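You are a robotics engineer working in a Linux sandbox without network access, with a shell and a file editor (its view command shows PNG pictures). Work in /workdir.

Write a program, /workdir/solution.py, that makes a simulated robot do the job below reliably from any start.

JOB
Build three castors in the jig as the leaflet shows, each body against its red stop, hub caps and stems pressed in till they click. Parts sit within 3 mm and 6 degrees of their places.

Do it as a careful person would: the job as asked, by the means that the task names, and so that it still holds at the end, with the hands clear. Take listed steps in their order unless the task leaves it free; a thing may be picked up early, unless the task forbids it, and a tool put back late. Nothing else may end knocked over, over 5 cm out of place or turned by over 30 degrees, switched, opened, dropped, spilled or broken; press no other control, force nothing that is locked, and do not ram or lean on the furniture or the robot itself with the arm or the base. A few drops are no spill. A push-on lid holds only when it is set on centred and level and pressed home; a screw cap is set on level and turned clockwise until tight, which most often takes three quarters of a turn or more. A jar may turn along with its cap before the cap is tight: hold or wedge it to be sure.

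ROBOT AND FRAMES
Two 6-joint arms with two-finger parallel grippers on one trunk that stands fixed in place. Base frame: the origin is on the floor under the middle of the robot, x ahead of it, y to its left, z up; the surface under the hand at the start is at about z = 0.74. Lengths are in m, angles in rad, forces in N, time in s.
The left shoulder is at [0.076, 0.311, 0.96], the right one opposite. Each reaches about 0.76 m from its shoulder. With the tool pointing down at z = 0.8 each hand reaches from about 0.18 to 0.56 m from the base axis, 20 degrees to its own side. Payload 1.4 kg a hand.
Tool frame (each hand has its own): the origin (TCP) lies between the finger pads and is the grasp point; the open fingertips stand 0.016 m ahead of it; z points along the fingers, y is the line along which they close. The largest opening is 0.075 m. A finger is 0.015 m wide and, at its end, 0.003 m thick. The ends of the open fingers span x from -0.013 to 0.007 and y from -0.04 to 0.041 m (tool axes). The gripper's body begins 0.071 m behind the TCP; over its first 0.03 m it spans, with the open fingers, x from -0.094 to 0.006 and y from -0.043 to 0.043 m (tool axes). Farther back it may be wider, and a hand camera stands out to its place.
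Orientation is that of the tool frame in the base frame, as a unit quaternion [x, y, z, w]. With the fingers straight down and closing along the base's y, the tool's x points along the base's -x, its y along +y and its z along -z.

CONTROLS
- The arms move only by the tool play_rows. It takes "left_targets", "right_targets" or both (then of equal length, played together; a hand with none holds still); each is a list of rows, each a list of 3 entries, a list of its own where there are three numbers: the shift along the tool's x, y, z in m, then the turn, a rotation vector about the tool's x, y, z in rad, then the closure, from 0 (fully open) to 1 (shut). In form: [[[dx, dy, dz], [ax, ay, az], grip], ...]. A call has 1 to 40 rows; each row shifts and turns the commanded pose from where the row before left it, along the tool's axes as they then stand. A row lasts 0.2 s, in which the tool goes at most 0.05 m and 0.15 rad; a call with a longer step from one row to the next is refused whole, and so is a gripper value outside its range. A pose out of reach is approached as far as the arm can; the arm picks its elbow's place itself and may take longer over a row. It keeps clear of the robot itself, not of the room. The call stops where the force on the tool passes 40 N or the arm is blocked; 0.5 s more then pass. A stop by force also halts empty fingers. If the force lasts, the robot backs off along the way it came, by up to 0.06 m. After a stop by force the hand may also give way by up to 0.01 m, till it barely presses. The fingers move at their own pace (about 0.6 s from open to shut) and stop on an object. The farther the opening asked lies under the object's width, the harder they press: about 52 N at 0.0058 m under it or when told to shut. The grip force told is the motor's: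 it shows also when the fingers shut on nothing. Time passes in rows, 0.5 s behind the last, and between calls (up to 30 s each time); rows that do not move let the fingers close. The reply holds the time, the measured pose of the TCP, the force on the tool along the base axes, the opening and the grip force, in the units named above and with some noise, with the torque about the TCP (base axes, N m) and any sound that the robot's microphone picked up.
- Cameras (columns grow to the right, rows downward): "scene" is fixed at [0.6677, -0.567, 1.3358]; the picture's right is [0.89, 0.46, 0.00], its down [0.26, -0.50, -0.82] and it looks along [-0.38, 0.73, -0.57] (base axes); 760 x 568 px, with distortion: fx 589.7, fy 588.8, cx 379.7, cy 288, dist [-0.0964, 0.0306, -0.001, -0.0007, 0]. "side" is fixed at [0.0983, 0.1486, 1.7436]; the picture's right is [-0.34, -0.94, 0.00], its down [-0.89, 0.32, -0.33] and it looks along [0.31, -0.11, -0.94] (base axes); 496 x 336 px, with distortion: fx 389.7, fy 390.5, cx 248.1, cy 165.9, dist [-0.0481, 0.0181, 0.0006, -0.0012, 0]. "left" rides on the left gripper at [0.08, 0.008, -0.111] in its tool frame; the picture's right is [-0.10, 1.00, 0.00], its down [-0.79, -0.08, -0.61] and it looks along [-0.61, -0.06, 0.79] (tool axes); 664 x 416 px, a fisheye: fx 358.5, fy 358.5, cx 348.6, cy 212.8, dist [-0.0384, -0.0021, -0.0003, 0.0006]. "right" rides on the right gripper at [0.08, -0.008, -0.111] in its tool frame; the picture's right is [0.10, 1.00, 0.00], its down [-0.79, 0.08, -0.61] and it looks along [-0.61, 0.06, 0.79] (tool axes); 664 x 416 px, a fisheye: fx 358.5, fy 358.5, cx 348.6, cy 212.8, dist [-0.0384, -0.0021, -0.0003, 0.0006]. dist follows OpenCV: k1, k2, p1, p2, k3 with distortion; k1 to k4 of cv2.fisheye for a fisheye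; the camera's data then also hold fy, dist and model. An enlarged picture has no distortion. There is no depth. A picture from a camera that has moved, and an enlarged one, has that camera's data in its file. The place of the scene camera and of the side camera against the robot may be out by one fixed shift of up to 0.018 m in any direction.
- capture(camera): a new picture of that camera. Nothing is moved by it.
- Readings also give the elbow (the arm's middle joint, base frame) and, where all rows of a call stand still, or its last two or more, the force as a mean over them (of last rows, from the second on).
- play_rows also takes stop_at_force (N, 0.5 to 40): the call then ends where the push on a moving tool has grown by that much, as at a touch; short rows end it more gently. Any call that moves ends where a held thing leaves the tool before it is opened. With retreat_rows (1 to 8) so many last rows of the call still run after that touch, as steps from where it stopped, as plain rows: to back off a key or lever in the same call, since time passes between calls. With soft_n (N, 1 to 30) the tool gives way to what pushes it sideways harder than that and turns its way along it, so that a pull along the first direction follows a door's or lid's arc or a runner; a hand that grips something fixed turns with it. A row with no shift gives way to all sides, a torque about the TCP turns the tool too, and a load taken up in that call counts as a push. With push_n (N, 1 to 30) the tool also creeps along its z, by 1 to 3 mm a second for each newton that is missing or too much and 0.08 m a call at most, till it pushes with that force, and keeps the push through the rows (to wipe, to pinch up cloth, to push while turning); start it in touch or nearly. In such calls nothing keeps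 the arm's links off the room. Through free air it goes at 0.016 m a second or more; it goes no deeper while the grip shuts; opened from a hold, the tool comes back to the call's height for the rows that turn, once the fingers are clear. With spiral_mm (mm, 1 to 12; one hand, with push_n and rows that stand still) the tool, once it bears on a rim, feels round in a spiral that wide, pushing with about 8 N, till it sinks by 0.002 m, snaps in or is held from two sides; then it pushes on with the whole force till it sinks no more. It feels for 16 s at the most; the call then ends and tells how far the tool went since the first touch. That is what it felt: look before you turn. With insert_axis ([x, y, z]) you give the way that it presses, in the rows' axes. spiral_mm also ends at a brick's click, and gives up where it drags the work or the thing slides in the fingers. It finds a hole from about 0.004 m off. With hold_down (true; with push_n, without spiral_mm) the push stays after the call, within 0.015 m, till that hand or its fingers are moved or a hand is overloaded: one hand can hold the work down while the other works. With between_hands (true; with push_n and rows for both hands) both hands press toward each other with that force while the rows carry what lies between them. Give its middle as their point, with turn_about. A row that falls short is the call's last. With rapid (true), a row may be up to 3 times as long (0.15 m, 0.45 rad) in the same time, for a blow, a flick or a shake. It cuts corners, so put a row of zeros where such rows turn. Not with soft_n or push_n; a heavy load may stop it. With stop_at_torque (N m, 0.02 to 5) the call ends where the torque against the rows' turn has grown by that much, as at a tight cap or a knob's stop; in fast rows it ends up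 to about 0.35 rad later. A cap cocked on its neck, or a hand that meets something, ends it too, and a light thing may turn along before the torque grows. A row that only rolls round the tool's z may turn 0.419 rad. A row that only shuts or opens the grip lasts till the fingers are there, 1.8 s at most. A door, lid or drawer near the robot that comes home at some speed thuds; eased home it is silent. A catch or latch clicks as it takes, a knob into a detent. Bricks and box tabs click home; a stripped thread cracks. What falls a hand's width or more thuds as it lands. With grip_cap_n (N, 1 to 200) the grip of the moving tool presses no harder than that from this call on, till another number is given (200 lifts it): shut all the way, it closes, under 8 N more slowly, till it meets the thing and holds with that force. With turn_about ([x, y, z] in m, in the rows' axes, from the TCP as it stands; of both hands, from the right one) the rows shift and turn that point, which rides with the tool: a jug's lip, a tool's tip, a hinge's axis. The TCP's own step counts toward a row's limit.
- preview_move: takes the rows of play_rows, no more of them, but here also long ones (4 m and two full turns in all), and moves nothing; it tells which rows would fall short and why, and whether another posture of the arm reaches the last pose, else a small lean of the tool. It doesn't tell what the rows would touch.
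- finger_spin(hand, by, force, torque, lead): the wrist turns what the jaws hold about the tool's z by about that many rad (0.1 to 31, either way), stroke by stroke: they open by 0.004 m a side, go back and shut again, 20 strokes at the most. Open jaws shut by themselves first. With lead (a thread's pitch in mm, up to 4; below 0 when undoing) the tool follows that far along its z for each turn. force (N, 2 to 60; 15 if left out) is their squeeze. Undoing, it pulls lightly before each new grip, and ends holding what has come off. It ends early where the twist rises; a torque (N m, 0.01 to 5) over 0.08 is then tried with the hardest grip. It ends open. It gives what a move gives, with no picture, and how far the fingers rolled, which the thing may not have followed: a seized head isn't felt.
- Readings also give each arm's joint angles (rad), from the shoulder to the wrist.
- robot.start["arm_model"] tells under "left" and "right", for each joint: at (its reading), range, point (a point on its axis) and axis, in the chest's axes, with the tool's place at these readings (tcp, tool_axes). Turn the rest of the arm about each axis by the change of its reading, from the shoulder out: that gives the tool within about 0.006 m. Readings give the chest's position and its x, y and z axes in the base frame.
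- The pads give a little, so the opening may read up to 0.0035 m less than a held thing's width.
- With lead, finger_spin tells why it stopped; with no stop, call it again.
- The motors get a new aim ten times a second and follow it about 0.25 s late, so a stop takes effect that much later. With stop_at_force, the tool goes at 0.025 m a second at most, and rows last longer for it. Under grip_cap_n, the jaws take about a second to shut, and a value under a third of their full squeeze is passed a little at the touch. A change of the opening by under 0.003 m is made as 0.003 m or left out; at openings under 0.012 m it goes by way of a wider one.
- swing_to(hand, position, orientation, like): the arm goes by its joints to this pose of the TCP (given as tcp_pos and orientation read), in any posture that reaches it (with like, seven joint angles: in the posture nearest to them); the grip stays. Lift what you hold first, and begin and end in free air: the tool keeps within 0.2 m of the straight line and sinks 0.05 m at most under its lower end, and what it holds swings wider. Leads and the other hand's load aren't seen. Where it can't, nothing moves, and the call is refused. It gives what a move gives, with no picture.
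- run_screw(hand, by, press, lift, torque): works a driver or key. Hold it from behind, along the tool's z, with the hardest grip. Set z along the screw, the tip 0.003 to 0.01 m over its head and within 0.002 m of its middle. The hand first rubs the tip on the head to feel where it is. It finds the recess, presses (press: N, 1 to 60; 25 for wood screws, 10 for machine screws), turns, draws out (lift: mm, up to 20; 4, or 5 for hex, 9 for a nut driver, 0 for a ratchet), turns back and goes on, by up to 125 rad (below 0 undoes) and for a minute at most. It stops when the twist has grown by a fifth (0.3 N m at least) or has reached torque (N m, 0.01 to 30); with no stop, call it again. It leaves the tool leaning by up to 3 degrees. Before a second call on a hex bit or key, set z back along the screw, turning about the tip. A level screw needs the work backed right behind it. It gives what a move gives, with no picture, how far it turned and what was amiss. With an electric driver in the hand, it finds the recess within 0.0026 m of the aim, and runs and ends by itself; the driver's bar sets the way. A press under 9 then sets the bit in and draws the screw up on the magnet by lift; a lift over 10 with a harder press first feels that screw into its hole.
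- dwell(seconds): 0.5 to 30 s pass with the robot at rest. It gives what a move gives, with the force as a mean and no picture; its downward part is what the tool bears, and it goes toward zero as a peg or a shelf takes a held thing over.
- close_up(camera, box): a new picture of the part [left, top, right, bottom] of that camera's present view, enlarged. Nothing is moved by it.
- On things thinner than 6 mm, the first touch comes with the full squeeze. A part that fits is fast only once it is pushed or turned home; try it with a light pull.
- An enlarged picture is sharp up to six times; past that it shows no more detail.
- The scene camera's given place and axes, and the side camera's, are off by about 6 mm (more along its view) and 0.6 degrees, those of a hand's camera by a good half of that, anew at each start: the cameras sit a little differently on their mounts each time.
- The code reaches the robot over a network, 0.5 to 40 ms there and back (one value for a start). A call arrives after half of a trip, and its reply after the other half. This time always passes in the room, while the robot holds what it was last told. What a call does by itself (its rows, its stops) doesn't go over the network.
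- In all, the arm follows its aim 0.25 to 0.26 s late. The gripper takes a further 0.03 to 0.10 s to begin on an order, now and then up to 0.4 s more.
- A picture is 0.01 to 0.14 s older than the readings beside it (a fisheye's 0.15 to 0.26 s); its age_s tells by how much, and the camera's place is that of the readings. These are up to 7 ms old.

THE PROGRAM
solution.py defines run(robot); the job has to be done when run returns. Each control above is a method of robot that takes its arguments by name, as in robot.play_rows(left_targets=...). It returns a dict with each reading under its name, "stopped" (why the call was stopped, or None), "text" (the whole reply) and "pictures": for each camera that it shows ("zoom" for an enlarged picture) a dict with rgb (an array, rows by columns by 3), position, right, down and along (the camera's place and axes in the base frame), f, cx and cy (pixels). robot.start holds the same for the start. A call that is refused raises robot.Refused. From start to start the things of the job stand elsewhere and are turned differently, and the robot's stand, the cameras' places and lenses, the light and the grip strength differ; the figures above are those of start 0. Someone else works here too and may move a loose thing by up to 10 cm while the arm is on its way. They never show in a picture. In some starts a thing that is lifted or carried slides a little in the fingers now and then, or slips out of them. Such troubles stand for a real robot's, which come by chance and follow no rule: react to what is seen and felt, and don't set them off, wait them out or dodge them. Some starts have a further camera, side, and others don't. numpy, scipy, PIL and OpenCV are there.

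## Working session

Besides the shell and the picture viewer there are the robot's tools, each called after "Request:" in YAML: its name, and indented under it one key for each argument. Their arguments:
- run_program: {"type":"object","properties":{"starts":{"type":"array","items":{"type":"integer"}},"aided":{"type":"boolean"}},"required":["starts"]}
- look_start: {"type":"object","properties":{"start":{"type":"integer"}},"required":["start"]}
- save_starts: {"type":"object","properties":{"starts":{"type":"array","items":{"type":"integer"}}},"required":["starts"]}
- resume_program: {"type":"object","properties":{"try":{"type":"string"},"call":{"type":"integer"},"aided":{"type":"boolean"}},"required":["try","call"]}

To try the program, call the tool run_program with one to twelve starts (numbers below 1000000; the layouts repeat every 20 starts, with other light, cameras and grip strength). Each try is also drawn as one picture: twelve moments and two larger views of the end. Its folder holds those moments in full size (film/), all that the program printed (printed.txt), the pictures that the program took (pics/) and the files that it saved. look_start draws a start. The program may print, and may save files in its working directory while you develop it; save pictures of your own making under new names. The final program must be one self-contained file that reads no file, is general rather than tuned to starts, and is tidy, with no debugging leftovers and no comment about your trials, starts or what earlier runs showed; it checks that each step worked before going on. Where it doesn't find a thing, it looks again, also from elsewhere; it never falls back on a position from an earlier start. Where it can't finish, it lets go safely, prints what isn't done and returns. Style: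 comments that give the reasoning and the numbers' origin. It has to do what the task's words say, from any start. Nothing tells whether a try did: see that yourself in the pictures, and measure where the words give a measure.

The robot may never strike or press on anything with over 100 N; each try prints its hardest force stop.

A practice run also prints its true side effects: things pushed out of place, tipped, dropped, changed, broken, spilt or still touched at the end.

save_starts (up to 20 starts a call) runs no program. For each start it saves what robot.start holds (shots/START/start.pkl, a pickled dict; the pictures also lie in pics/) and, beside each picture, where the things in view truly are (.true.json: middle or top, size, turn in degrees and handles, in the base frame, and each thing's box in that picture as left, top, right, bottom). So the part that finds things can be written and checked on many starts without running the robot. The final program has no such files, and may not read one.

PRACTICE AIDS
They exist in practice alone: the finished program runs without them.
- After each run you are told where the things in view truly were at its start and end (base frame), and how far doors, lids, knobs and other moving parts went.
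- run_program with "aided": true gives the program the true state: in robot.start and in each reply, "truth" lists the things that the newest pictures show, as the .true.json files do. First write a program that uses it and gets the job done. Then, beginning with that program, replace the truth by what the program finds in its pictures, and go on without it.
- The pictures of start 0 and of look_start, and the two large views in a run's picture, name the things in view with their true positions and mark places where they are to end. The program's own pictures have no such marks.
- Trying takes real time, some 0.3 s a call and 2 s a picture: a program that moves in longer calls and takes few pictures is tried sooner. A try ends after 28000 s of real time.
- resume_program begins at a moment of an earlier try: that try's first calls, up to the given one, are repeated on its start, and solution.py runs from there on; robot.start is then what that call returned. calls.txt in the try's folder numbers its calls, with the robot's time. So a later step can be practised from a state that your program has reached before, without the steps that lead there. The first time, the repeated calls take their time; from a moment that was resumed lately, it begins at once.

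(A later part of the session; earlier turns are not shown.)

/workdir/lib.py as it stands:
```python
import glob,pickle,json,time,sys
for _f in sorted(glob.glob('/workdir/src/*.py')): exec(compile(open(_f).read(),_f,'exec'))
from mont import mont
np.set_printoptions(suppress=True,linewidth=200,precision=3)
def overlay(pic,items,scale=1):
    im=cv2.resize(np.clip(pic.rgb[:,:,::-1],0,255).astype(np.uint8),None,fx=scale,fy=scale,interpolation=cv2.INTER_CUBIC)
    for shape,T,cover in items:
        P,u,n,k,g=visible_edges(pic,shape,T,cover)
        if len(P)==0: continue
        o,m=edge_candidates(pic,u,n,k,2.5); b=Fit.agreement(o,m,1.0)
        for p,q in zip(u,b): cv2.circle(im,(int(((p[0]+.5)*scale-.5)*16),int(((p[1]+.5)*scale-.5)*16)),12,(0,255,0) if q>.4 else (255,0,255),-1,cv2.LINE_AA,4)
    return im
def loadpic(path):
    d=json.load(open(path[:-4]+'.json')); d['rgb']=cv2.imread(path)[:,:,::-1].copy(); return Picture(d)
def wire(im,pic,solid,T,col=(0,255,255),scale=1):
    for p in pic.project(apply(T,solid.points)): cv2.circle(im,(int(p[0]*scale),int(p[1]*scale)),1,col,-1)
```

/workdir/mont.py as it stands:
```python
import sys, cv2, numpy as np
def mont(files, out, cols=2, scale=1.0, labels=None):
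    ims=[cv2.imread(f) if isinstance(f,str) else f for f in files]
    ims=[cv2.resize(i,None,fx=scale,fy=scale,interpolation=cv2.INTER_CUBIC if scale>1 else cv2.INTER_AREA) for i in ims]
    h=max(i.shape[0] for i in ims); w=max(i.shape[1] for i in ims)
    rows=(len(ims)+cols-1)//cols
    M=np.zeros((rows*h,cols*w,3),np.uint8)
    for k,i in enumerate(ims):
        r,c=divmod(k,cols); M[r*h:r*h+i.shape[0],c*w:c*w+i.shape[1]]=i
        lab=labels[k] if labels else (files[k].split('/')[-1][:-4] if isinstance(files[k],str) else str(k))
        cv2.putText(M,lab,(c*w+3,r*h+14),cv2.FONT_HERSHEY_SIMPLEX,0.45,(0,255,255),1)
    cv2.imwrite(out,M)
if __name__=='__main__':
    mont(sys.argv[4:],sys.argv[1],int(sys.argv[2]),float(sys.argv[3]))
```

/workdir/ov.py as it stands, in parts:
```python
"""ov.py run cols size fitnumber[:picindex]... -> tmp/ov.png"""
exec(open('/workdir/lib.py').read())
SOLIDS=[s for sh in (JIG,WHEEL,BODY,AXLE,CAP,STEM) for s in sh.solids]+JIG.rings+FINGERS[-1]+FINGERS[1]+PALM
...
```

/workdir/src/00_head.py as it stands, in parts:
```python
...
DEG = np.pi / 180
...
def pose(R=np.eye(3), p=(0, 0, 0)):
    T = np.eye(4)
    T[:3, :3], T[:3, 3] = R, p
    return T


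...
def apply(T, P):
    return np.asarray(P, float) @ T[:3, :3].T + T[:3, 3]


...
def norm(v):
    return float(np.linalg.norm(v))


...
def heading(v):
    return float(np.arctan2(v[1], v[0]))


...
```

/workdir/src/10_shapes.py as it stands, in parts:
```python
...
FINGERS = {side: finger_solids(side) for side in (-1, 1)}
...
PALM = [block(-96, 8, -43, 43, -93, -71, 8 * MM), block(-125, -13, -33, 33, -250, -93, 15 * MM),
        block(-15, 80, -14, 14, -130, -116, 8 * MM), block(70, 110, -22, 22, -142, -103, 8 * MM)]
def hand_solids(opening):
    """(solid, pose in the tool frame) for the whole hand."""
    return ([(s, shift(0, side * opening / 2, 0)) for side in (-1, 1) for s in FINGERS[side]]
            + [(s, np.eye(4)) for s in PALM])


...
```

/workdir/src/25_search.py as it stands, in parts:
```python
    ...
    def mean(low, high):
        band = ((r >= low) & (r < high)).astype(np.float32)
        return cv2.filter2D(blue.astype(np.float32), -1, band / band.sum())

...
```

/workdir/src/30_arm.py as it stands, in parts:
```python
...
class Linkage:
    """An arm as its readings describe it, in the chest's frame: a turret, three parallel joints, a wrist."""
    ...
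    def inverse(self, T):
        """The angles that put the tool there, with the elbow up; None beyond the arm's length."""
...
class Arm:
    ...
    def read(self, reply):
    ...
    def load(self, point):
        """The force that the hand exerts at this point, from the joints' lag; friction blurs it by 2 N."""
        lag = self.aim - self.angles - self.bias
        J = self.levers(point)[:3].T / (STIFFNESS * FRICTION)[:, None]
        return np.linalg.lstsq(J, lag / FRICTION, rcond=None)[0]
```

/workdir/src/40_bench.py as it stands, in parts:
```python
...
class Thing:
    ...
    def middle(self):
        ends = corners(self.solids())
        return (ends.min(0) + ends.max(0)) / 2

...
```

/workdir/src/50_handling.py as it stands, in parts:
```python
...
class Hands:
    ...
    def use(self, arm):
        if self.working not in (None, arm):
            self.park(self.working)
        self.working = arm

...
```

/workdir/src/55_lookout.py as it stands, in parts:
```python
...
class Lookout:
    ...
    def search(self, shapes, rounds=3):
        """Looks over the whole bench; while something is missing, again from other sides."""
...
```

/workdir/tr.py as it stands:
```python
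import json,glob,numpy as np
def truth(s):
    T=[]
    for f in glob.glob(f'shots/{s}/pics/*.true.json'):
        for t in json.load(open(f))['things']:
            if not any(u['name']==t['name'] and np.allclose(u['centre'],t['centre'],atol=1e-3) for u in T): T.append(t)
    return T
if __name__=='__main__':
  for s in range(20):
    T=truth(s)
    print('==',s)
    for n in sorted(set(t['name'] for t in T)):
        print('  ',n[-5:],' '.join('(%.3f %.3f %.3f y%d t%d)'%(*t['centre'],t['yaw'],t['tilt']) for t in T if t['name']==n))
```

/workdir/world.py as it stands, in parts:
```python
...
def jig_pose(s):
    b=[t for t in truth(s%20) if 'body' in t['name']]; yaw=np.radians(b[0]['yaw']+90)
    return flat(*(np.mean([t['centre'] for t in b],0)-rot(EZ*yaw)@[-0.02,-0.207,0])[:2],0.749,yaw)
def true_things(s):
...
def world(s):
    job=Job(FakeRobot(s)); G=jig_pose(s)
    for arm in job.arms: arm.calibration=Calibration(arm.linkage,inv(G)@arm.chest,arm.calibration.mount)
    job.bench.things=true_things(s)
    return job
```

Request:
run_program:
  starts: [29]

```text
start 29: the program ran to its end; ended at 2 s after 261 calls; force stops 0; side effects: none; picture: runs/023_start29/film.png
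truly, at the start (base frame, m): castor axle middle [0.287, -0.12, 0.78], turned -79.0 degrees; castor wheel middle [0.314, 0.45, 0.757], turned -90.0 degrees; castor wheel middle [0.296, 0.341, 0.757], turned 24.0 degrees; castor body middle [0.324, -0.027, 0.758], turned -90.0 degrees; castor axle middle [0.535, -0.122, 0.78], turned -147.0 degrees; castor wheel middle [0.394, 0.45, 0.757], turned -90.0 degrees; castor wheel middle [0.394, 0.37, 0.757], turned -90.0 degrees; castor body middle [0.414, -0.027, 0.758], turned -90.0 degrees; castor axle middle [0.59, -0.056, 0.78], turned -65.0 degrees; castor wheel middle [0.474, 0.45, 0.757], turned -90.0 degrees; castor wheel middle [0.474, 0.37, 0.757], turned -90.0 degrees; castor body middle [0.504, -0.027, 0.758], turned -90.0 degrees; hub cap middle [0.564, 0.225, 0.755], turned -90.0 degrees; castor stem middle [0.556, 0.441, 0.766], turned -90.0 degrees; hub cap middle [0.564, 0.165, 0.755], turned -90.0 degrees; castor stem middle [0.556, 0.386, 0.766], turned -90.0 degrees
truly, at the end (base frame, m): castor axle middle [0.287, -0.12, 0.78], turned -79.0 degrees; castor wheel middle [0.314, 0.45, 0.757], turned -90.0 degrees; castor wheel middle [0.296, 0.341, 0.757], turned 24.0 degrees; castor body middle [0.324, -0.027, 0.758], turned -90.0 degrees; castor axle middle [0.535, -0.122, 0.78], turned -147.0 degrees; castor wheel middle [0.394, 0.45, 0.757], turned -90.0 degrees; castor wheel middle [0.394, 0.37, 0.757], turned -90.0 degrees; castor body middle [0.414, -0.027, 0.758], turned -90.0 degrees; castor axle middle [0.59, -0.056, 0.78], turned -65.0 degrees; castor wheel middle [0.474, 0.45, 0.757], turned -90.0 degrees; castor wheel middle [0.474, 0.37, 0.757], turned -90.0 degrees; castor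 body middle [0.504, -0.027, 0.758], turned -90.0 degrees; hub cap middle [0.564, 0.225, 0.755], turned -90.0 degrees; castor stem middle [0.556, 0.441, 0.766], turned -90.0 degrees; hub cap middle [0.564, 0.165, 0.755], turned -90.0 degrees; castor stem middle [0.556, 0.386, 0.766], turned -90.0 degrees
left hand would fall short: row 29, 30, 31, 32, 33, 34, 35, 36, 37, 38, 39, 40 (row 29: the arm would meet the robot's body; short by 0.01 m and 0.0 rad; no clear posture reaches the last pose from here) ['stopped', 'text', 'left hand would fall short', 'pictures']
left hand would fall short: row 29, 30, 31, 32, 33, 34, 35, 36, 37, 38, 39, 40 (row 29: the arm would meet the robot's body; short by 0.004 m and 0.0 rad; no clear posture reaches the last pose from here; it does with the tool turned by [-0.436, 0.209, -0.209] rad about the base axes) ['stopped', 'text', 'left hand would fall short', 'pictures']
left hand would fall short: row 1, 2, 3 (row 1: joint 4 at its end (1 is at the shoulder); short by 0.082 m and 1.047 rad; another posture of the arm reaches the last pose) ['stopped', 'text', 'left hand would fall short', 'pictures']
```

```bash
cd /workdir && cat > body.py <<'E'
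exec(open('/workdir/lib.py').read())
import re,collections
out,model,chest=pickle.load(open('runs/023_start29/prev.pkl','rb'))
L=Linkage(model['left']); why=collections.Counter(); data=[]
for path,text in out:
    m=re.search(r'\(row (\d+): ([^;]*); short by ([\d.]+) m and ([\d.]+)',text)
    if not m: why['ok']+=1; data.append((path[-1],None)); continue
    k=int(m[1]); why[(m[2],k<=3)]+=1
    if 'body' in m[2] and k>3: data.append((path[k-2],path[k-1],float(m[3])))
print(why)
import matplotlib; matplotlib.use('Agg'); import matplotlib.pyplot as plt
fig,ax=plt.subplots(2,2,figsize=(14,12))
for d in data:
    T=chest@d[0]
    P=np.vstack([apply(T,s.points) for s in PALM])
    a=L.inverse(d[0])
    if d[1] is not None:
        ax[0,0].plot(P[:,0],P[:,2],'.',ms=1); ax[0,1].plot(P[:,0],P[:,1],'.',ms=1)
    else: ax[1,0].plot(P[:,0],P[:,2],'.',ms=1); ax[1,1].plot(P[:,0],P[:,1],'.',ms=1)
for a in ax.flat: a.grid(); a.set_aspect('equal')
plt.tight_layout(); plt.savefig('tmp/b.png',dpi=75)
E
python3 body.py
```

```text
Counter({('joint 4 at its end (1 is at the shoulder)', True): 97, ("the arm would meet the robot's body", False): 91, 'ok': 41, ('the arm would meet the other arm', True): 25, ('the arm would meet the other arm', False): 3, ('joint 4, 6 at its end (1 is at the shoulder)', True): 2, ('joint 6 at its end (1 is at the shoulder)', True): 1})Traceback (most recent call last):
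  File "/workdir/body.py", line 11, in <module>
    import matplotlib; matplotlib.use('Agg'); import matplotlib.pyplot as plt
    ^^^^^^^^^^^^^^^^^
ModuleNotFoundError: No module named 'matplotlib'
```

View /workdir/runs/022_start29/film/05_372s.png

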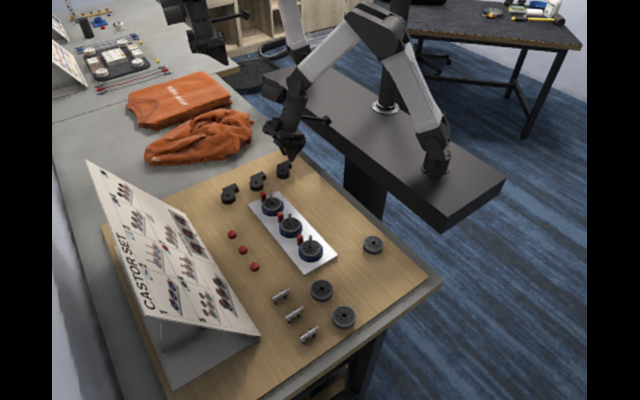

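```bash
cd /workdir && sed -i '/^import matplotlib/,$d' body.py && cat >> body.py <<'E'
from scipy.optimize import least_squares
B=[d for d in data if d[1] is not None]
def bd(P,p):
    lo=np.array([-0.3,-0.5,p[1]]); hi=np.array([p[0],0.5,p[2]])
    q=np.maximum(lo-P,P-hi)
    return np.linalg.norm(np.maximum(q,0),axis=1)+np.minimum(q.max(1),0)
def dist(T,p): return np.array([bd(apply(chest@T,s.points),p).min() for s in PALM])
def res(p): return np.array([dist((d[0]+d[1])/2,p).min()-p[3] for d in B])
r=least_squares(res,[0.15,0.82,0.88,0.01],loss='soft_l1',f_scale=0.003); print(r.x); p=r.x
for d,e in sorted(zip(B,res(p)),key=lambda t:t[1]):
    T=chest@d[0]; D=dist(d[0],p)
    print('%6.1f'%(e*1e3),D.argmin(),(D*1e3).round(),T[:3,3],T[:3,2].round(2),round(heading(-T[:3,0])/DEG))
print('free ends',np.sort([dist(d[0],p).min()-p[3] for d in data if d[1] is None])[:10])
E
python3 body.py
```

```text
Counter({('joint 4 at its end (1 is at the shoulder)', True): 97, ("the arm would meet the robot's body", False): 91, 'ok': 41, ('the arm would meet the other arm', True): 25, ('the arm would meet the other arm', False): 3, ('joint 4, 6 at its end (1 is at the shoulder)', True): 2, ('joint 6 at its end (1 is at the shoulder)', True): 1})
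[ 0.361  2.308 -0.398  1.354]
  -1.3 2 [1353. 1354. 1353. 1354.] [0.21  0.382 0.856] [ 0.13  0.2  -0.97] 56
  -1.3 2 [1355. 1354. 1353. 1361.] [0.189 0.175 0.873] [ 0.46  0.36 -0.81] 38
  -1.2 2 [1354. 1354. 1353. 1378.] [0.217 0.389 0.84 ] [-0.03  0.49 -0.87] 93
  -1.2 3 [1360. 1359. 1367. 1353.] [0.182 0.193 0.854] [ 0.02 -0.   -1.  ] -13
  -1.2 1 [1446. 1353. 1416. 1411.] [0.224 0.286 0.762] [ 0.05 -0.06 -1.  ] -51
  -1.2 0 [1353. 1354. 1354. 1354.] [0.21  0.291 0.85 ] [-0.05  0.16 -0.99] 106
  -1.2 2 [1353. 1355. 1353. 1361.] [0.196 0.402 0.846] [ 0.37 -0.17 -0.91] -25
  -1.2 0 [1353. 1367. 1375. 1358.] [0.196 0.361 0.875] [ 0.11 -0.11 -0.99] -44
  -1.2 0 [1353. 1355. 1355. 1376.] [0.21  0.368 0.859] [-0.01  0.59 -0.81] 91
  -1.1 0 [1353. 1354. 1365. 1419.] [0.238 0.391 0.843] [ 0.24  0.69 -0.69] 70
  -1.1 0 [1353. 1356. 1373. 1419.] [0.294 0.104 0.827] [ 0.54 -0.38 -0.76] -35
  -1.1 0 [1353. 1355. 1353. 1354.] [0.196 0.409 0.841] [ 0.25 -0.13 -0.96] -27
  -1.1 0 [1353. 1353. 1355. 1394.] [0.21  0.037 0.848] [ 0.43 -0.46 -0.77] -47
  -1.1 0 [1353. 1354. 1354. 1364.] [0.196 0.241 0.835] [ 0.33  0.1  -0.94] 17
  -1.1 1 [1420. 1353. 1449. 1499.] [0.322 0.164 0.755] [ 0.67  0.16 -0.72] 14
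  -1.1 0 [1353. 1372. 1381. 1364.] [0.203 0.275 0.88 ] [-0.04  0.14 -0.99] 105
  -1.1 2 [1361. 1353. 1353. 1358.] [0.238 0.356 0.832] [ 0.25  0.07 -0.96] 15
  -1.1 1 [1429. 1353. 1412. 1419.] [0.238 0.431 0.766] [ 0.11  0.2  -0.97] 62
  -1.1 0 [1353. 1368. 1359. 1355.] [0.196 0.313 0.878] [ 0.16 -0.29 -0.94] -61
  -1.0 1 [1356. 1353. 1354. 1355.] [0.21  0.136 0.841] [ 0.09  0.19 -0.98] 64
  -1.0 0 [1353. 1353. 1379. 1376.] [0.203 0.379 0.867] [-0.03  0.12 -0.99] -76
  -1.0 2 [1358. 1389. 1353. 1354.] [0.203 0.263 0.913] [ 0.52  0.43 -0.74] 40
  -1.0 3 [1354. 1354. 1354. 1353.] [0.196 0.178 0.848] [ 0.25  0.17 -0.95] 35
  -1.0 3 [1354. 1368. 1372. 1353.] [0.175 0.112 0.876] [ 0.14 -0.14 -0.98] -45
  -1.0 0 [1353. 1376. 1371. 1354.] [0.189 0.251 0.885] [ 0.18  0.22 -0.96] 51
  -0.9 2 [1372. 1355. 1354. 1355.] [0.21  0.172 0.843] [-0.    0.17 -0.99] -89
  -0.9 0 [1354. 1354. 1383. 1434.] [0.266 0.304 0.821] [ 0.44 -0.54 -0.72] -51
  -0.9 0 [1354. 1355. 1395. 1406.] [0.182 0.313 0.89 ] [-0.1   0.25 -0.96] -68
  -0.9 1 [1354. 1354. 1354. 1375.] [0.245 0.243 0.842] [ 0.48 -0.01 -0.88] -2
  -0.9 1 [1454. 1354. 1418. 1407.] [0.224 0.175 0.76 ] [ 0.01  0.01 -1.  ] 61
  -0.9 0 [1354. 1371. 1381. 1364.] [0.182 0.326 0.879] [ 0.1  -0.1  -0.99] -47
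  -0.9 0 [1354. 1378. 1382. 1363.] [0.182 0.245 0.886] [ 0.16  0.11 -0.98] 36
  -0.9 1 [1355. 1354. 1369. 1415.] [0.315 0.294 0.83 ] [ 0.61  0.2  -0.77] 18
  -0.9 1 [1354. 1354. 1354. 1354.] [0.189 0.11  0.849] [ 0.36 -0.11 -0.93] -17
  -0.9 2 [1354. 1354. 1354. 1355.] [0.21  0.339 0.87 ] [-0.1   0.53 -0.84] 100
  -0.9 2 [1375. 1355. 1354. 1355.] [0.217 0.448 0.831] [ 0.03 -0.11 -0.99] -72
  -0.8 1 [1462. 1354. 1400. 1378.] [0.238 0.418 0.757] [ 0.04  0.39 -0.92] -95
  -0.8 2 [1354. 1360. 1354. 1354.] [0.252 0.207 0.877] [ 0.5  -0.23 -0.83] -24
  -0.8 2 [1388. 1358. 1354. 1354.] [0.189 0.171 0.824] [ 0.03  0.01 -1.  ] 21
  -0.8 2 [1354. 1354. 1354. 1375.] [0.266 0.293 0.864] [ 0.61  0.07 -0.79] 6
  -0.7 2 [1400. 1355. 1354. 1356.] [0.224 0.241 0.816] [-0.03  0.16 -0.99] -79
  -0.7 1 [1355. 1354. 1375. 1438.] [0.259 0.389 0.846] [ 0.41  0.71 -0.58] 60
  -0.7 1 [1390. 1354. 1387. 1409.] [0.252 0.304 0.795] [ 0.27 -0.27 -0.92] -45
  -0.6 0 [1354. 1367. 1420. 1431.] [0.175 0.359 0.914] [-0.06  0.27 -0.96] -77
  -0.6 2 [1358. 1388. 1354. 1354.] [0.196 0.336 0.907] [ 0.16  0.56 -0.81] 74
  -0.6 1 [1385. 1354. 1417. 1470.] [0.238 0.335 0.79 ] [ 0.16  0.7  -0.69] 77
  -0.6 1 [1417. 1354. 1363. 1354.] [0.224 0.219 0.799] [-0.04  0.26 -0.97] -81
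  -0.6 1 [1394. 1354. 1408. 1444.] [0.266 0.27  0.784] [ 0.37 -0.41 -0.83] -48
  -0.5 3 [1373. 1355. 1355. 1354.] [0.203 0.334 0.842] [-0.03  0.04 -1.  ] -45
  -0.4 3 [1362. 1392. 1355. 1354.] [0.189 0.361 0.911] [ 0.42 -0.42 -0.8 ] -45
  -0.4 0 [1354. 1356. 1355. 1403.] [0.259 0.263 0.875] [ 0.79 -0.1  -0.6 ] -7
  -0.4 1 [1405. 1354. 1357. 1355.] [0.224 0.34  0.81 ] [-0.04  0.15 -0.99] -76
  -0.4 0 [1354. 1359. 1354. 1377.] [0.238 0.329 0.889] [ 0.62  0.42 -0.67] 34
  -0.4 0 [1354. 1376. 1400. 1388.] [0.189 0.206 0.886] [-0.01  0.01 -1.  ] -35
  -0.3 0 [1354. 1362. 1354. 1355.] [0.203 0.282 0.872] [ 0.12  0.32 -0.94] 70
  -0.3 3 [1408. 1356. 1354. 1354.] [0.245 0.214 0.812] [ 0.08  0.39 -0.92] -101
  -0.3 1 [1406. 1354. 1427. 1470.] [0.287 0.37  0.77 ] [ 0.43  0.44 -0.79] 46
  -0.3 1 [1358. 1354. 1386. 1436.] [0.322 0.092 0.817] [ 0.68  0.07 -0.73] 6
  -0.1 1 [1411. 1354. 1398. 1411.] [0.231 0.331 0.781] [ 0.05  0.28 -0.96] 81
  -0.1 1 [1374. 1354. 1355. 1360.] [0.217 0.238 0.823] [ 0.14  0.15 -0.98] 46
   0.0 1 [1430. 1354. 1403. 1400.] [0.189 0.434 0.775] [ 0.11 -0.02 -0.99] -11
   0.1 2 [1356. 1386. 1355. 1355.] [0.28  0.259 0.91 ] [ 0.65 -0.16 -0.75] -14
   0.1 1 [1406. 1355. 1427. 1471.] [0.231 0.328 0.77 ] [ 0.11  0.61 -0.78] 80
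   0.1 0 [1355. 1356. 1369. 1430.] [0.322 0.048 0.849] [ 0.8  -0.03 -0.6 ] -2
   0.2 1 [1439. 1355. 1425. 1437.] [0.252 0.267 0.754] [ 0.15  0.23 -0.96] 57
   0.2 1 [1375. 1355. 1369. 1387.] [0.224 0.36  0.812] [ 0.27  0.22 -0.94] 38
   0.3 1 [1363. 1355. 1360. 1381.] [0.224 0.364 0.823] [ 0.38  0.01 -0.92] 2
   0.5 0 [1355. 1355. 1392. 1452.] [0.238 0.406 0.824] [ 0.2   0.76 -0.62] 75
   0.6 1 [1462. 1355. 1411. 1393.] [0.231 0.197 0.753] [-0.02  0.21 -0.98] -85
   0.7 1 [1438. 1355. 1380. 1358.] [0.238 0.395 0.779] [ 0.02  0.33 -0.94] -94
   0.9 1 [1441. 1355. 1423. 1430.] [0.273 0.325 0.755] [ 0.2  -0.1  -0.97] -28
   1.1 1 [1422. 1356. 1390. 1383.] [0.21  0.287 0.788] [ 0.04  0.04 -1.  ] 42
   1.7 1 [1366. 1356. 1383. 1423.] [0.301 0.43  0.811] [ 0.48  0.34 -0.81] 35
   1.7 1 [1462. 1356. 1427. 1418.] [0.231 0.351 0.75 ] [ 0.    0.03 -1.  ] 86
   1.9 1 [1420. 1356. 1414. 1434.] [0.245 0.197 0.767] [ 0.2  -0.3  -0.93] -56
   2.3 1 [1434. 1357. 1431. 1452.] [0.301 0.31  0.752] [ 0.35  0.17 -0.92] 26
   2.3 1 [1366. 1357. 1386. 1428.] [0.322 0.273 0.81 ] [ 0.61 -0.02 -0.79] -2
   2.3 0 [1357. 1369. 1425. 1439.] [0.168 0.363 0.921] [-0.13  0.29 -0.95] -66
   2.3 1 [1375. 1357. 1397. 1440.] [0.315 0.233 0.801] [ 0.6   0.18 -0.78] 17
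   2.6 1 [1379. 1357. 1365. 1376.] [0.203 0.367 0.814] [ 0.25 -0.09 -0.96] -21
   3.0 1 [1397. 1357. 1400. 1428.] [0.238 0.393 0.785] [ 0.27 -0.36 -0.89] -53
   3.4 1 [1459. 1358. 1424. 1415.] [0.203 0.445 0.754] [ 0.03 -0.01 -1.  ] -28
   3.6 1 [1451. 1358. 1424. 1422.] [0.252 0.344 0.753] [ 0.08  0.09 -0.99] 48
   3.7 1 [1369. 1358. 1363. 1381.] [0.203 0.391 0.818] [ 0.34 -0.09 -0.94] -16
   4.2 1 [1446. 1359. 1411. 1400.] [0.203 0.293 0.767] [ 0.02 -0.01 -1.  ] -27
   4.8 1 [1435. 1359. 1407. 1405.] [0.217 0.286 0.77 ] [ 0.11 -0.03 -0.99] -16
   8.0 0 [1362. 1386. 1402. 1386.] [0.189 0.332 0.894] [-0.02  0.08 -1.  ] 101
  13.1 0 [1368. 1392. 1405. 1389.] [0.175 0.246 0.9  ] [ 0.08  0.07 -0.99] 41
  21.0 0 [1375. 1400. 1412. 1395.] [0.182 0.248 0.908] [ 0.06  0.1  -0.99] 60
  29.2 3 [1413. 1443. 1411. 1384.] [0.245 0.329 0.96 ] [ 0.5   0.22 -0.84] 23
  52.9 0 [1407. 1435. 1430. 1409.] [0.182 0.214 0.943] [ 0.2  -0.21 -0.96] -47
free ends [-0.001 -0.001 -0.001 -0.001 -0.001 -0.001 -0.001 -0.001 -0.001 -0.001]
```

```bash
cd /workdir && sed -i '/^def res/,$d' body.py && cat >> body.py <<'E'
PTS=[np.vstack([apply(chest@((d[0]+d[1])/2),s.points) for s in PALM+FINGERS[1]]) for d in B]
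PTS=[P[P[:,0]<0.24] for P in PTS]
best=[]
for x1 in np.arange(0.13,0.2,0.005):
  for z0 in np.arange(0.78,0.9,0.01):
    for z1 in np.arange(z0+0.02,0.96,0.01):
        e=np.array([bd(P[::3],(x1,z0,z1)).min() if len(P) else .1 for P in PTS]); m=np.median(e)
        if -0.001<m<0.03: best.append((np.abs(e-m).mean(),x1,z0,z1,m))
best.sort(); print(np.array(best[:10])); p=best[0][1:]
e=[dist((d[0]+d[1])/2,p).min()-p[3] for d in B]
for d,e in sorted(zip(B,e),key=lambda t:t[1]):
    T=chest@d[0]; D=dist(d[0],p)
    if abs(e)>0.008: print('%6.1f'%(e*1e3),D.argmin(),(D*1e3).round(),T[:3,3],T[:3,2].round(2),round(heading(-T[:3,0])/DEG))
print('free ends',np.sort([dist(d[0],p).min()-p[3] for d in data if d[1] is None])[:10])
E
python3 body.py
```

```text
Counter({('joint 4 at its end (1 is at the shoulder)', True): 97, ("the arm would meet the robot's body", False): 91, 'ok': 41, ('the arm would meet the other arm', True): 25, ('the arm would meet the other arm', False): 3, ('joint 4, 6 at its end (1 is at the shoulder)', True): 2, ('joint 6 at its end (1 is at the shoulder)', True): 1})
[[ 0.008  0.18   0.88   0.9   -0.001]
 [ 0.009  0.175  0.88   0.9    0.001]
 [ 0.009  0.18   0.87   0.89  -0.001]
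 [ 0.009  0.175  0.89   0.91   0.001]
 [ 0.01   0.175  0.87   0.9    0.   ]
 [ 0.01   0.17   0.88   0.9    0.003]
 [ 0.01   0.175  0.87   0.89   0.002]
 [ 0.01   0.17   0.89   0.91   0.003]
 [ 0.01   0.17   0.88   0.91   0.002]
 [ 0.01   0.17   0.87   0.89   0.006]]
  -9.1 3 [  2.  24.  -1. -10.] [0.224 0.364 0.823] [ 0.38  0.01 -0.92] 2
  -9.0 3 [ -7.   7.   4. -10.] [0.203 0.367 0.814] [ 0.25 -0.09 -0.96] -21
  -8.9 2 [12.  2. -9. -8.] [0.189 0.434 0.775] [ 0.11 -0.02 -0.99] -11
  -8.9 3 [ 11.  27.  -9. -10.] [0.252 0.304 0.795] [ 0.27 -0.27 -0.92] -45
  -8.9 3 [ 26.  20.  -7. -10.] [0.224 0.286 0.762] [ 0.05 -0.06 -1.  ] -51
  -8.8 3 [ -2.  29.  -8. -10.] [0.21  0.037 0.848] [ 0.43 -0.46 -0.77] -47
  -8.8 3 [ -9.  10.  -1. -10.] [0.203 0.391 0.818] [ 0.34 -0.09 -0.94] -16
  -8.8 0 [-10.   9.  -7.  -8.] [0.224 0.36  0.812] [ 0.27  0.22 -0.94] 38
  -8.8 3 [ 20.  26. -10. -10.] [0.217 0.286 0.77 ] [ 0.11 -0.03 -0.99] -16
  -8.6 2 [17. 42. -9. -9.] [0.259 0.263 0.875] [ 0.79 -0.1  -0.6 ] -7
  -8.6 3 [35. 58.  7. -9.] [0.266 0.293 0.864] [ 0.61  0.07 -0.79] 6
  -8.5 3 [-4. 18. -2. -9.] [0.238 0.391 0.843] [ 0.24  0.69 -0.69] 70
  -8.2 2 [27. 21. -8. -7.] [0.224 0.175 0.76 ] [ 0.01  0.01 -1.  ] 61
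  -8.1 0 [-9. 19. 20.  1.] [0.217 0.238 0.823] [ 0.14  0.15 -0.98] 46
  -8.1 3 [25. 20.  3. -9.] [0.238 0.431 0.766] [ 0.11  0.2  -0.97] 62
   8.1 0 [ 7. 34. 30. 10.] [0.196 0.409 0.841] [ 0.25 -0.13 -0.96] -27
   8.5 3 [68. 58. 13.  8.] [0.322 0.092 0.817] [ 0.68  0.07 -0.73] 6
   9.3 2 [27. 19. 11. 16.] [0.266 0.27  0.784] [ 0.37 -0.41 -0.83] -48
   9.5 0 [ 9. 34. 37. 18.] [0.21  0.136 0.841] [ 0.09  0.19 -0.98] 64
  10.1 3 [43. 29. 20.  9.] [0.252 0.267 0.754] [ 0.15  0.23 -0.96] 57
  11.0 1 [17. 14. 40. 38.] [0.238 0.395 0.779] [ 0.02  0.33 -0.94] -94
  12.3 1 [90. 15. 58. 70.] [0.322 0.164 0.755] [ 0.67  0.16 -0.72] 14
  12.8 0 [12. 36. 59. 48.] [0.203 0.334 0.842] [-0.03  0.04 -1.  ] -45
  13.0 3 [62. 52. 17. 12.] [0.315 0.233 0.801] [ 0.6   0.18 -0.78] 17
  13.6 3 [13. 40. 34. 13.] [0.196 0.178 0.848] [ 0.25  0.17 -0.95] 35
  14.3 3 [69. 97. 43. 13.] [0.28  0.259 0.91 ] [ 0.65 -0.16 -0.75] -14
  16.0 3 [60. 91. 45. 15.] [0.203 0.263 0.913] [ 0.52  0.43 -0.74] 40
  16.1 1 [37. 19. 31. 21.] [0.231 0.351 0.75 ] [ 0.    0.03 -1.  ] 86
  18.7 1 [52. 21. 36. 42.] [0.287 0.37  0.77 ] [ 0.43  0.44 -0.79] 46
  18.8 1 [35. 21. 33. 22.] [0.231 0.197 0.753] [-0.02  0.21 -0.98] -85
  19.8 0 [19. 44. 67. 52.] [0.21  0.291 0.85 ] [-0.05  0.16 -0.99] 106
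  23.7 0 [23. 49. 49. 29.] [0.21  0.382 0.856] [ 0.13  0.2  -0.97] 56
  25.0 3 [78. 60. 37. 24.] [0.301 0.31  0.752] [ 0.35  0.17 -0.92] 26
  25.4 0 [25. 47. 68. 55.] [0.182 0.193 0.854] [ 0.02 -0.   -1.  ] -13
  27.1 0 [26. 56. 47. 33.] [0.21  0.339 0.87 ] [-0.1   0.53 -0.84] 100
  27.2 3 [60. 90. 54. 26.] [0.196 0.336 0.907] [ 0.16  0.56 -0.81] 74
  27.2 0 [27. 50. 82. 78.] [0.203 0.379 0.867] [-0.03  0.12 -0.99] -76
  29.9 3 [64. 94. 57. 29.] [0.189 0.361 0.911] [ 0.42 -0.42 -0.8 ] -45
  31.9 3 [36. 64. 54. 31.] [0.203 0.282 0.872] [ 0.12  0.32 -0.94] 70
  33.1 0 [ 32.  53.  97. 108.] [0.182 0.313 0.89 ] [-0.1   0.25 -0.96] -68
  39.1 3 [42. 70. 60. 38.] [0.196 0.313 0.878] [ 0.16 -0.29 -0.94] -61
  44.4 0 [43. 68. 77. 59.] [0.196 0.361 0.875] [ 0.11 -0.11 -0.99] -44
  45.2 0 [44. 70. 74. 55.] [0.175 0.112 0.876] [ 0.14 -0.14 -0.98] -45
  49.0 0 [48. 73. 83. 66.] [0.182 0.326 0.879] [ 0.1  -0.1  -0.99] -47
  50.1 0 [49. 74. 90. 74.] [0.203 0.275 0.88 ] [-0.04  0.14 -0.99] 105
  51.3 0 [50. 77. 73. 52.] [0.189 0.251 0.885] [ 0.18  0.22 -0.96] 51
  54.8 0 [54. 80. 84. 65.] [0.182 0.245 0.886] [ 0.16  0.11 -0.98] 36
  56.5 0 [ 56.  69. 121. 133.] [0.175 0.359 0.914] [-0.06  0.27 -0.96] -77
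  57.8 0 [ 57.  79. 102.  90.] [0.189 0.206 0.886] [-0.01  0.01 -1.  ] -35
  59.5 0 [ 59.  73. 127. 141.] [0.168 0.363 0.921] [-0.13  0.29 -0.95] -66
  65.2 0 [ 64.  88. 104.  89.] [0.189 0.332 0.894] [-0.02  0.08 -1.  ] 101
  70.3 0 [ 69.  93. 106.  90.] [0.175 0.246 0.9  ] [ 0.08  0.07 -0.99] 41
  78.2 0 [ 77. 102. 113.  97.] [0.182 0.248 0.908] [ 0.06  0.1  -0.99] 60
  86.4 3 [115. 146. 113.  85.] [0.245 0.329 0.96 ] [ 0.5   0.22 -0.84] 23
 110.1 0 [109. 136. 132. 111.] [0.182 0.214 0.943] [ 0.2  -0.21 -0.96] -47
free ends [-0.009 -0.009 -0.001 -0.     0.006  0.031  0.044  0.048  0.049  0.049]
```

```bash
cd /workdir && sed -i '/^PTS=/,$d' body.py && cat >> body.py <<'E'
H=hand_solids(0.0375)
for z0,z1 in ((0.82,0.9),(0.84,0.9),(0.84,0.91),(0.85,0.905),(0.86,0.9),(0.84,0.92)):
    xs=[]
    for d in B:
        T=chest@((d[0]+d[1])/2); per=[]
        for s,P in H:
            Q=apply(T@P,s.points); Q=Q[(Q[:,2]>z0)&(Q[:,2]<z1)]; per.append(Q[:,0].min() if len(Q) else 1)
        xs.append((min(per),np.argmin(per)))
    xs=np.array(xs); print(z0,z1,np.percentile(xs[:,0],[0,5,25,50,75,90,95,100]),[ (int(k),np.percentile(xs[xs[:,1]==k,0],[10,50,90]).round(3).tolist()) for k in sorted(set(xs[:,1]))])
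E
python3 body.py
```

```text
Counter({('joint 4 at its end (1 is at the shoulder)', True): 97, ("the arm would meet the robot's body", False): 91, 'ok': 41, ('the arm would meet the other arm', True): 25, ('the arm would meet the other arm', False): 3, ('joint 4, 6 at its end (1 is at the shoulder)', True): 2, ('joint 6 at its end (1 is at the shoulder)', True): 1})
0.82 0.9 [0.05  0.061 0.135 0.154 0.169 0.184 0.207 1.   ] [(0, [0.152, 0.222, 1.0]), (1, [0.147, 0.162, 0.191]), (2, [0.153, 0.169, 0.18]), (3, [0.154, 0.157, 0.178]), (4, [0.157, 0.16, 0.172]), (5, [0.156, 0.166, 0.178]), (6, [0.164, 0.175, 0.189]), (7, [0.183, 0.183, 0.183]), (8, [0.2, 0.2, 0.2]), (9, [0.059, 0.133, 0.151])]
0.84 0.9 [0.05  0.061 0.135 0.154 0.171 0.186 0.208 1.   ] [(0, [0.152, 0.222, 1.0]), (1, [0.147, 0.162, 0.191]), (2, [0.152, 0.168, 0.179]), (3, [0.154, 0.157, 0.178]), (4, [0.157, 0.16, 0.172]), (5, [0.155, 0.165, 0.17]), (6, [0.165, 0.178, 0.187]), (7, [0.185, 0.192, 0.199]), (8, [0.191, 0.191, 0.191]), (9, [0.058, 0.127, 0.149])]
0.84 0.91 [0.045 0.054 0.121 0.149 0.165 0.181 0.188 1.   ] [(0, [0.144, 0.214, 1.0]), (1, [0.144, 0.154, 0.163]), (2, [0.163, 0.173, 0.179]), (3, [0.151, 0.155, 0.175]), (4, [0.152, 0.158, 0.168]), (5, [0.149, 0.162, 0.169]), (6, [0.16, 0.176, 0.185]), (7, [0.184, 0.187, 0.19]), (8, [0.191, 0.191, 0.191]), (9, [0.052, 0.113, 0.148])]
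0.85 0.905 [0.045 0.055 0.125 0.151 0.168 0.183 0.196 1.   ] [(0, [0.147, 0.168, 1.0]), (1, [0.144, 0.159, 0.165]), (2, [0.16, 0.168, 0.179]), (3, [0.152, 0.156, 0.178]), (4, [0.154, 0.158, 0.163]), (5, [0.152, 0.164, 0.173]), (6, [0.168, 0.177, 0.182]), (7, [0.185, 0.193, 0.197]), (8, [0.2, 0.2, 0.2]), (9, [0.052, 0.114, 0.15])]
0.86 0.9 [0.05  0.061 0.137 0.157 0.173 0.198 0.22  1.   ] [(0, [0.152, 0.222, 1.0]), (1, [0.147, 0.162, 0.191]), (2, [0.152, 0.168, 0.179]), (3, [0.154, 0.157, 0.178]), (4, [0.157, 0.16, 0.172]), (5, [0.155, 0.165, 0.17]), (6, [0.164, 0.179, 0.191]), (7, [0.179, 0.196, 0.201]), (8, [0.226, 0.226, 0.226]), (9, [0.057, 0.122, 0.155])]
0.84 0.92 [0.039 0.052 0.105 0.147 0.162 0.179 0.184 1.   ] [(0, [0.143, 0.158, 1.0]), (1, [0.138, 0.147, 0.158]), (2, [0.154, 0.163, 0.179]), (3, [0.152, 0.152, 0.152]), (4, [0.147, 0.149, 0.158]), (5, [0.152, 0.161, 0.17]), (6, [0.165, 0.177, 0.185]), (7, [0.177, 0.182, 0.188]), (9, [0.055, 0.113, 0.148])]
```

```bash
cd /workdir && sed -i '/^H=hand/,$d' body.py && cat >> body.py <<'E'
def spheres(p):
    return np.array([[p[0],0,p[1],p[2]],[p[3],p[4],p[5],p[6]],[p[3],-p[4],p[5],p[6]],[p[7],0,p[8],p[9]],[p[10],0,p[11],p[12]]])
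def gapf(T,p):
    S=spheres(p); P=apply(T,S[:,:3])
    return (np.hypot(np.maximum(P[:,0]-0.15,0),np.maximum(np.maximum(P[:,2]-p[14],p[13]-P[:,2]),0))-S[:,3])
TT=[chest@((d[0]+d[1])/2) for d in B]; FREE=[chest@d[0] for d in data if d[1] is None]
p0=np.array([.085,-.12,.03,-.05,.03,-.10,.05,-.01,-.01,.04,-.04,-.05,.05,.84,.89])
f=lambda p: np.r_[[gapf(T,p).min() for T in TT],[min(gapf(T,p).min(),0) for T in FREE],0.15*(p-p0)]
r=least_squares(f,p0,loss='soft_l1',f_scale=0.005); p=r.x; print(spheres(p)*1e3,p[13:])
e=np.array([gapf(T,p).min() for T in TT]); k=np.array([gapf(T,p).argmin() for T in TT])
for i in range(5): print(i,np.sort(e[k==i]*1e3).round())
print(np.sort([gapf(T,p).min() for T in FREE])[:6])
d=pickle.load(open('runs/022_start29/rec.pkl','rb'))
for i in (196,198,200,202):
    q=d['rec'][i][2]; print(gapf(pose(Rotation.from_quat(q['left_orientation']).as_matrix(),q['left_tcp_pos']),p)*1e3)
for s in range(20):
    T=[t for f in glob.glob(f'shots/{s}/pics/*.true.json') for t in json.load(open(f))] if 0 else None
E
python3 body.py; cat world.py plan2.py
```

```text
Counter({('joint 4 at its end (1 is at the shoulder)', True): 97, ("the arm would meet the robot's body", False): 91, 'ok': 41, ('the arm would meet the other arm', True): 25, ('the arm would meet the other arm', False): 3, ('joint 4, 6 at its end (1 is at the shoulder)', True): 2, ('joint 6 at its end (1 is at the shoulder)', True): 1})
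[[167.273   0.    -94.062   0.078]
 [-24.361  46.957 -89.308  31.7  ]
 [-24.361 -46.957 -89.308  31.7  ]
 [124.123   0.      5.984   0.054]
 [-59.384   0.    -56.842  60.869]] [0.709 0.901]
0 [-0. -0. -0. -0. -0. -0. -0. -0. -0. -0. -0. -0. -0. -0. -0. -0. -0. -0. -0. -0. -0. -0. -0. -0. -0. -0. -0. -0. -0. -0. -0. -0. -0. -0. -0. -0. -0. -0. -0. -0. -0. -0. -0. -0. -0. -0.  1.  1.  2.]
1 [-7. -7. -3. -1.  0.  1.  2.  7.]
2 [-4. -1. -1. -1.  0.  1.  2.  2.  2.  3.]
3 [-0. -0. -0. -0. -0. -0. -0. -0. -0. -0. -0. -0. -0. -0.  1.]
4 [-16.  -4.  -1.   1.   3.   6.   7.  10.  11.]
[-0.026 -0.01  -0.001 -0.    -0.    -0.   ]
[ -0.078 106.967 105.42   37.515 121.842]
[ -0.078 108.078 106.697  39.825 123.162]
[ -0.078 107.487 106.109  39.856 122.641]
[ -0.078 107.227 106.076  40.901 122.624]
exec(open('/workdir/lib.py').read())
from tr import truth
class FakeRobot:
    def __init__(s,n): s.start=pickle.load(open(f'/workdir/shots/{n}/start.pkl','rb'))
def jig_pose(s):
    b=[t for t in truth(s%20) if 'body' in t['name']]; yaw=np.radians(b[0]['yaw']+90)
    return flat(*(np.mean([t['centre'] for t in b],0)-rot(EZ*yaw)@[-0.02,-0.207,0])[:2],0.749,yaw)
def true_things(s):
    G=jig_pose(s); out=[]
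    for t in truth(s%20):
        p=apply(inv(G),t['centre']); yaw=np.radians(t['yaw'])-heading(G[:3,0])
        if 'axle' in t['name']:
            if t['tilt']>20: out.append(Thing(AXLE,flat(*p[:2],-BOARD,yaw+(np.pi/2 if np.sin(yaw+np.pi/2)<0 else -np.pi/2))@shift(-0.0313,0,0),AXLE_LYING))
            else: out.append(Thing(AXLE,flat(*p[:2],0 if p[2]>0.027 else -BOARD)))
        if 'wheel' in t['name']: out.append(Thing(WHEEL,flat(*p[:2],0 if p[2]>0.004 else -BOARD)))
        if 'body' in t['name']: out.append(Thing(BODY,flat(p[0]+0.01,p[1]+0.007,0)))
    out+=[Thing(CAP,flat(0.13,y*MM,0)) for y in(45,-15,-75)]+[Thing(STEM,flat(0.099,y*MM,0),CRADLED) for y in(151,206,261)]
    return out
def world(s):
    job=Job(FakeRobot(s)); G=jig_pose(s)
    for arm in job.arms: arm.calibration=Calibration(arm.linkage,inv(G)@arm.chest,arm.calibration.mount)
    job.bench.things=true_things(s)
    return job
exec(open('/workdir/world.py').read())
def note(*a): pass
for s in map(int,sys.argv[1:]):
    job=world(s); H=job.hands; out=[]
    def pick(arm,thing,take): H.working=arm; H.cur=thing; H.take=take
    def set_down(arm,tool,place,lie):
        t=H.cur; out.append('[%s %s->%s yaw%.0f tilt %.0f/%.0f]'%(arm.side[0],(t.T[:2,3]*1e3).round().astype(int),'up' if lie is UPRIGHT else 'lie',heading(place[:3,0])/DEG,np.arccos(-H.take[2,2])/DEG,np.arccos(-tool[2,2])/DEG)); t.rest(place,lie)
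    H.pick,H.set_down=pick,set_down; H.working=job.arms[0]; t0=time.time()
    for shape,_ in STEPS:
        out.append('|'+shape.name[0].upper())
        for nest in (0,1,2):
            try: t,w=job.fetch(shape,nest)
            except Trouble as e: out.append('FAIL'); t=[t for t in job.bench.things if t.shape is shape and t.nest is None][0]
            else: out.append('%s%.1f'%(w[1].side[0],w[0])+('*' if shape is AXLE and t.lie is not UPRIGHT else '')); H.working=w[1]
            seat=job.seat(nest)
            t.rest(seat.T@inv(IN_SOCKET),IN_SOCKET) if shape is STEM else t.rest(seat.T,UPRIGHT); t.nest=nest; job.castors[nest].append(t)
    print(s,' '.join(out),' %.0fs'%(time.time()-t0),flush=True)
```

```bash
cd /workdir && python3 - <<'E'
s=open('body.py').read()
s=s.replace("    return (np.hypot(np.maximum(P[:,0]-0.15,0),np.maximum(np.maximum(P[:,2]-p[14],p[13]-P[:,2]),0))-S[:,3])",
"    q=np.c_[P[:,0]-0.15,P[:,2]-p[14]]\n    return np.linalg.norm(np.maximum(q,0),axis=1)+np.minimum(q.max(1),0)-S[:,3]").replace("0.15*(p-p0)","0.2*(p-p0)")
open('body.py','w').write(s)
E
python3 body.py
```

```text
Counter({('joint 4 at its end (1 is at the shoulder)', True): 97, ("the arm would meet the robot's body", False): 91, 'ok': 41, ('the arm would meet the other arm', True): 25, ('the arm would meet the other arm', False): 3, ('joint 4, 6 at its end (1 is at the shoulder)', True): 2, ('joint 6 at its end (1 is at the shoulder)', True): 1})
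[[ 104.972    0.    -119.604   13.086]
 [ -19.338   39.724  -63.739   39.153]
 [ -19.338  -39.724  -63.739   39.153]
 [ -10.097    0.       3.952   38.125]
 [ -28.448    0.     -25.944   57.48 ]] [0.84  0.875]
0 [-25. -18. -18. -16. -15. -14. -12.  -8.  -7.  -4.  -3.  -3.  -2.  -2.  -2.  -1.  -1.  -1.  -1.  -1.   1.   2.   5.   6.   6.   6.   6.   8.   9.  11.  11.  12.  13.  30.  31.  41.]
1 [-5. -3. -1. -1. -1. -0.  0.  0.  0.  2.  3.  5.]
2 [-7. -3. -3. -3. -2. -2. -0.  1.  2.  2.  3.  5.  8.]
3 [-9. -5. -2. -2.  0.  2.  5.  5.  6.  7. 19. 20. 33. 38. 95.]
4 [-7. -5. -3. -2. -2. -1. -1.  1.  1.  3.  6.  6.  6.  9. 12.]
[-0.037 -0.028 -0.025 -0.023 -0.017 -0.015]
[ -6.2   104.605 103.296 122.514 108.581]
[ -4.838 105.925 104.756 124.412 110.213]
[ -5.329 105.442 104.276 124.211 109.864]
[ -5.285 105.407 104.433 124.808 110.178]
```

```bash
cd /workdir && cat > tmp/q.py <<'E'
exec(open('/workdir/world.py').read())
for s in range(20):
    G=jig_pose(s); T=true_things(s)
    print(s,G[:2,3].round(3),round(heading(G[:3,0])/DEG),{n:min((apply(G,t.middle())[:2].round(3).tolist() for t in T if t.shape.name==n)) for n in('body','wheel','axle')})
E
python3 tmp/q.py; python3 -c "
from tr import truth
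print([(t['name'],t['centre']) for t in truth(9) if 'body' in t['name']])"
```

```text
0 [0.47  0.145] 0 {'body': [0.36, -0.062], 'wheel': [0.35, 0.335], 'axle': [0.306, 0.005]}
1 [0.47  0.145] 0 {'body': [0.36, -0.062], 'wheel': [0.331, 0.26], 'axle': [0.319, 0.018]}
2 [0.399 0.216] 0 {'body': [0.289, 0.009], 'wheel': [0.269, 0.346], 'axle': [0.299, -0.09]}
3 [0.399 0.216] 0 {'body': [0.289, 0.009], 'wheel': [0.255, 0.326], 'axle': [0.255, -0.083]}
4 [0.399 0.216] 0 {'body': [0.289, 0.009], 'wheel': [0.264, 0.387], 'axle': [0.322, -0.091]}
5 [0.434 0.251] 0 {'body': [0.324, 0.044], 'wheel': [0.314, 0.406], 'axle': [0.28, 0.105]}
6 [0.434 0.251] 0 {'body': [0.324, 0.044], 'wheel': [0.314, 0.441], 'axle': [0.276, -0.034]}
7 [0.434 0.18 ] 0 {'body': [0.324, -0.027], 'wheel': [0.314, 0.37], 'axle': [0.289, -0.175]}
8 [0.434 0.11 ] 0 {'body': [0.324, -0.097], 'wheel': [0.29, 0.366], 'axle': [0.277, 0.033]}
9 [0.434 0.18 ] 0 {'body': [0.324, -0.027], 'wheel': [0.296, 0.341], 'axle': [0.287, -0.12]}
10 [0.47  0.145] 0 {'body': [0.36, -0.062], 'wheel': [0.33, 0.445], 'axle': [0.314, -0.154]}
11 [0.434 0.18 ] 0 {'body': [0.324, -0.027], 'wheel': [0.314, 0.45], 'axle': [0.266, 0.017]}
12 [0.47  0.145] 0 {'body': [0.36, -0.062], 'wheel': [0.35, 0.335], 'axle': [0.333, -0.132]}
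13 [0.399 0.145] 0 {'body': [0.289, -0.062], 'wheel': [0.25, 0.336], 'axle': [0.367, -0.158]}
14 [0.43  0.135] 45 {'body': [0.498, -0.089], 'wheel': [0.21, 0.184], 'axle': [0.362, -0.033]}
15 [0.399 0.145] 0 {'body': [0.289, -0.062], 'wheel': [0.279, 0.335], 'axle': [0.233, 0.03]}
16 [0.399 0.216] 0 {'body': [0.289, 0.009], 'wheel': [0.279, 0.406], 'axle': [0.296, -0.139]}
17 [0.399 0.216] 0 {'body': [0.289, 0.009], 'wheel': [0.279, 0.406], 'axle': [0.236, -0.034]}
18 [0.434 0.18 ] 0 {'body': [0.324, -0.027], 'wheel': [0.29, 0.453], 'axle': [0.271, 0.062]}
19 [0.399 0.286] 0 {'body': [0.289, 0.079], 'wheel': [0.26, 0.423], 'axle': [0.291, -0.079]}
[('castor body', [0.324, -0.027, 0.758]), ('castor body', [0.414, -0.027, 0.758]), ('castor body', [0.504, -0.027, 0.758])]
```

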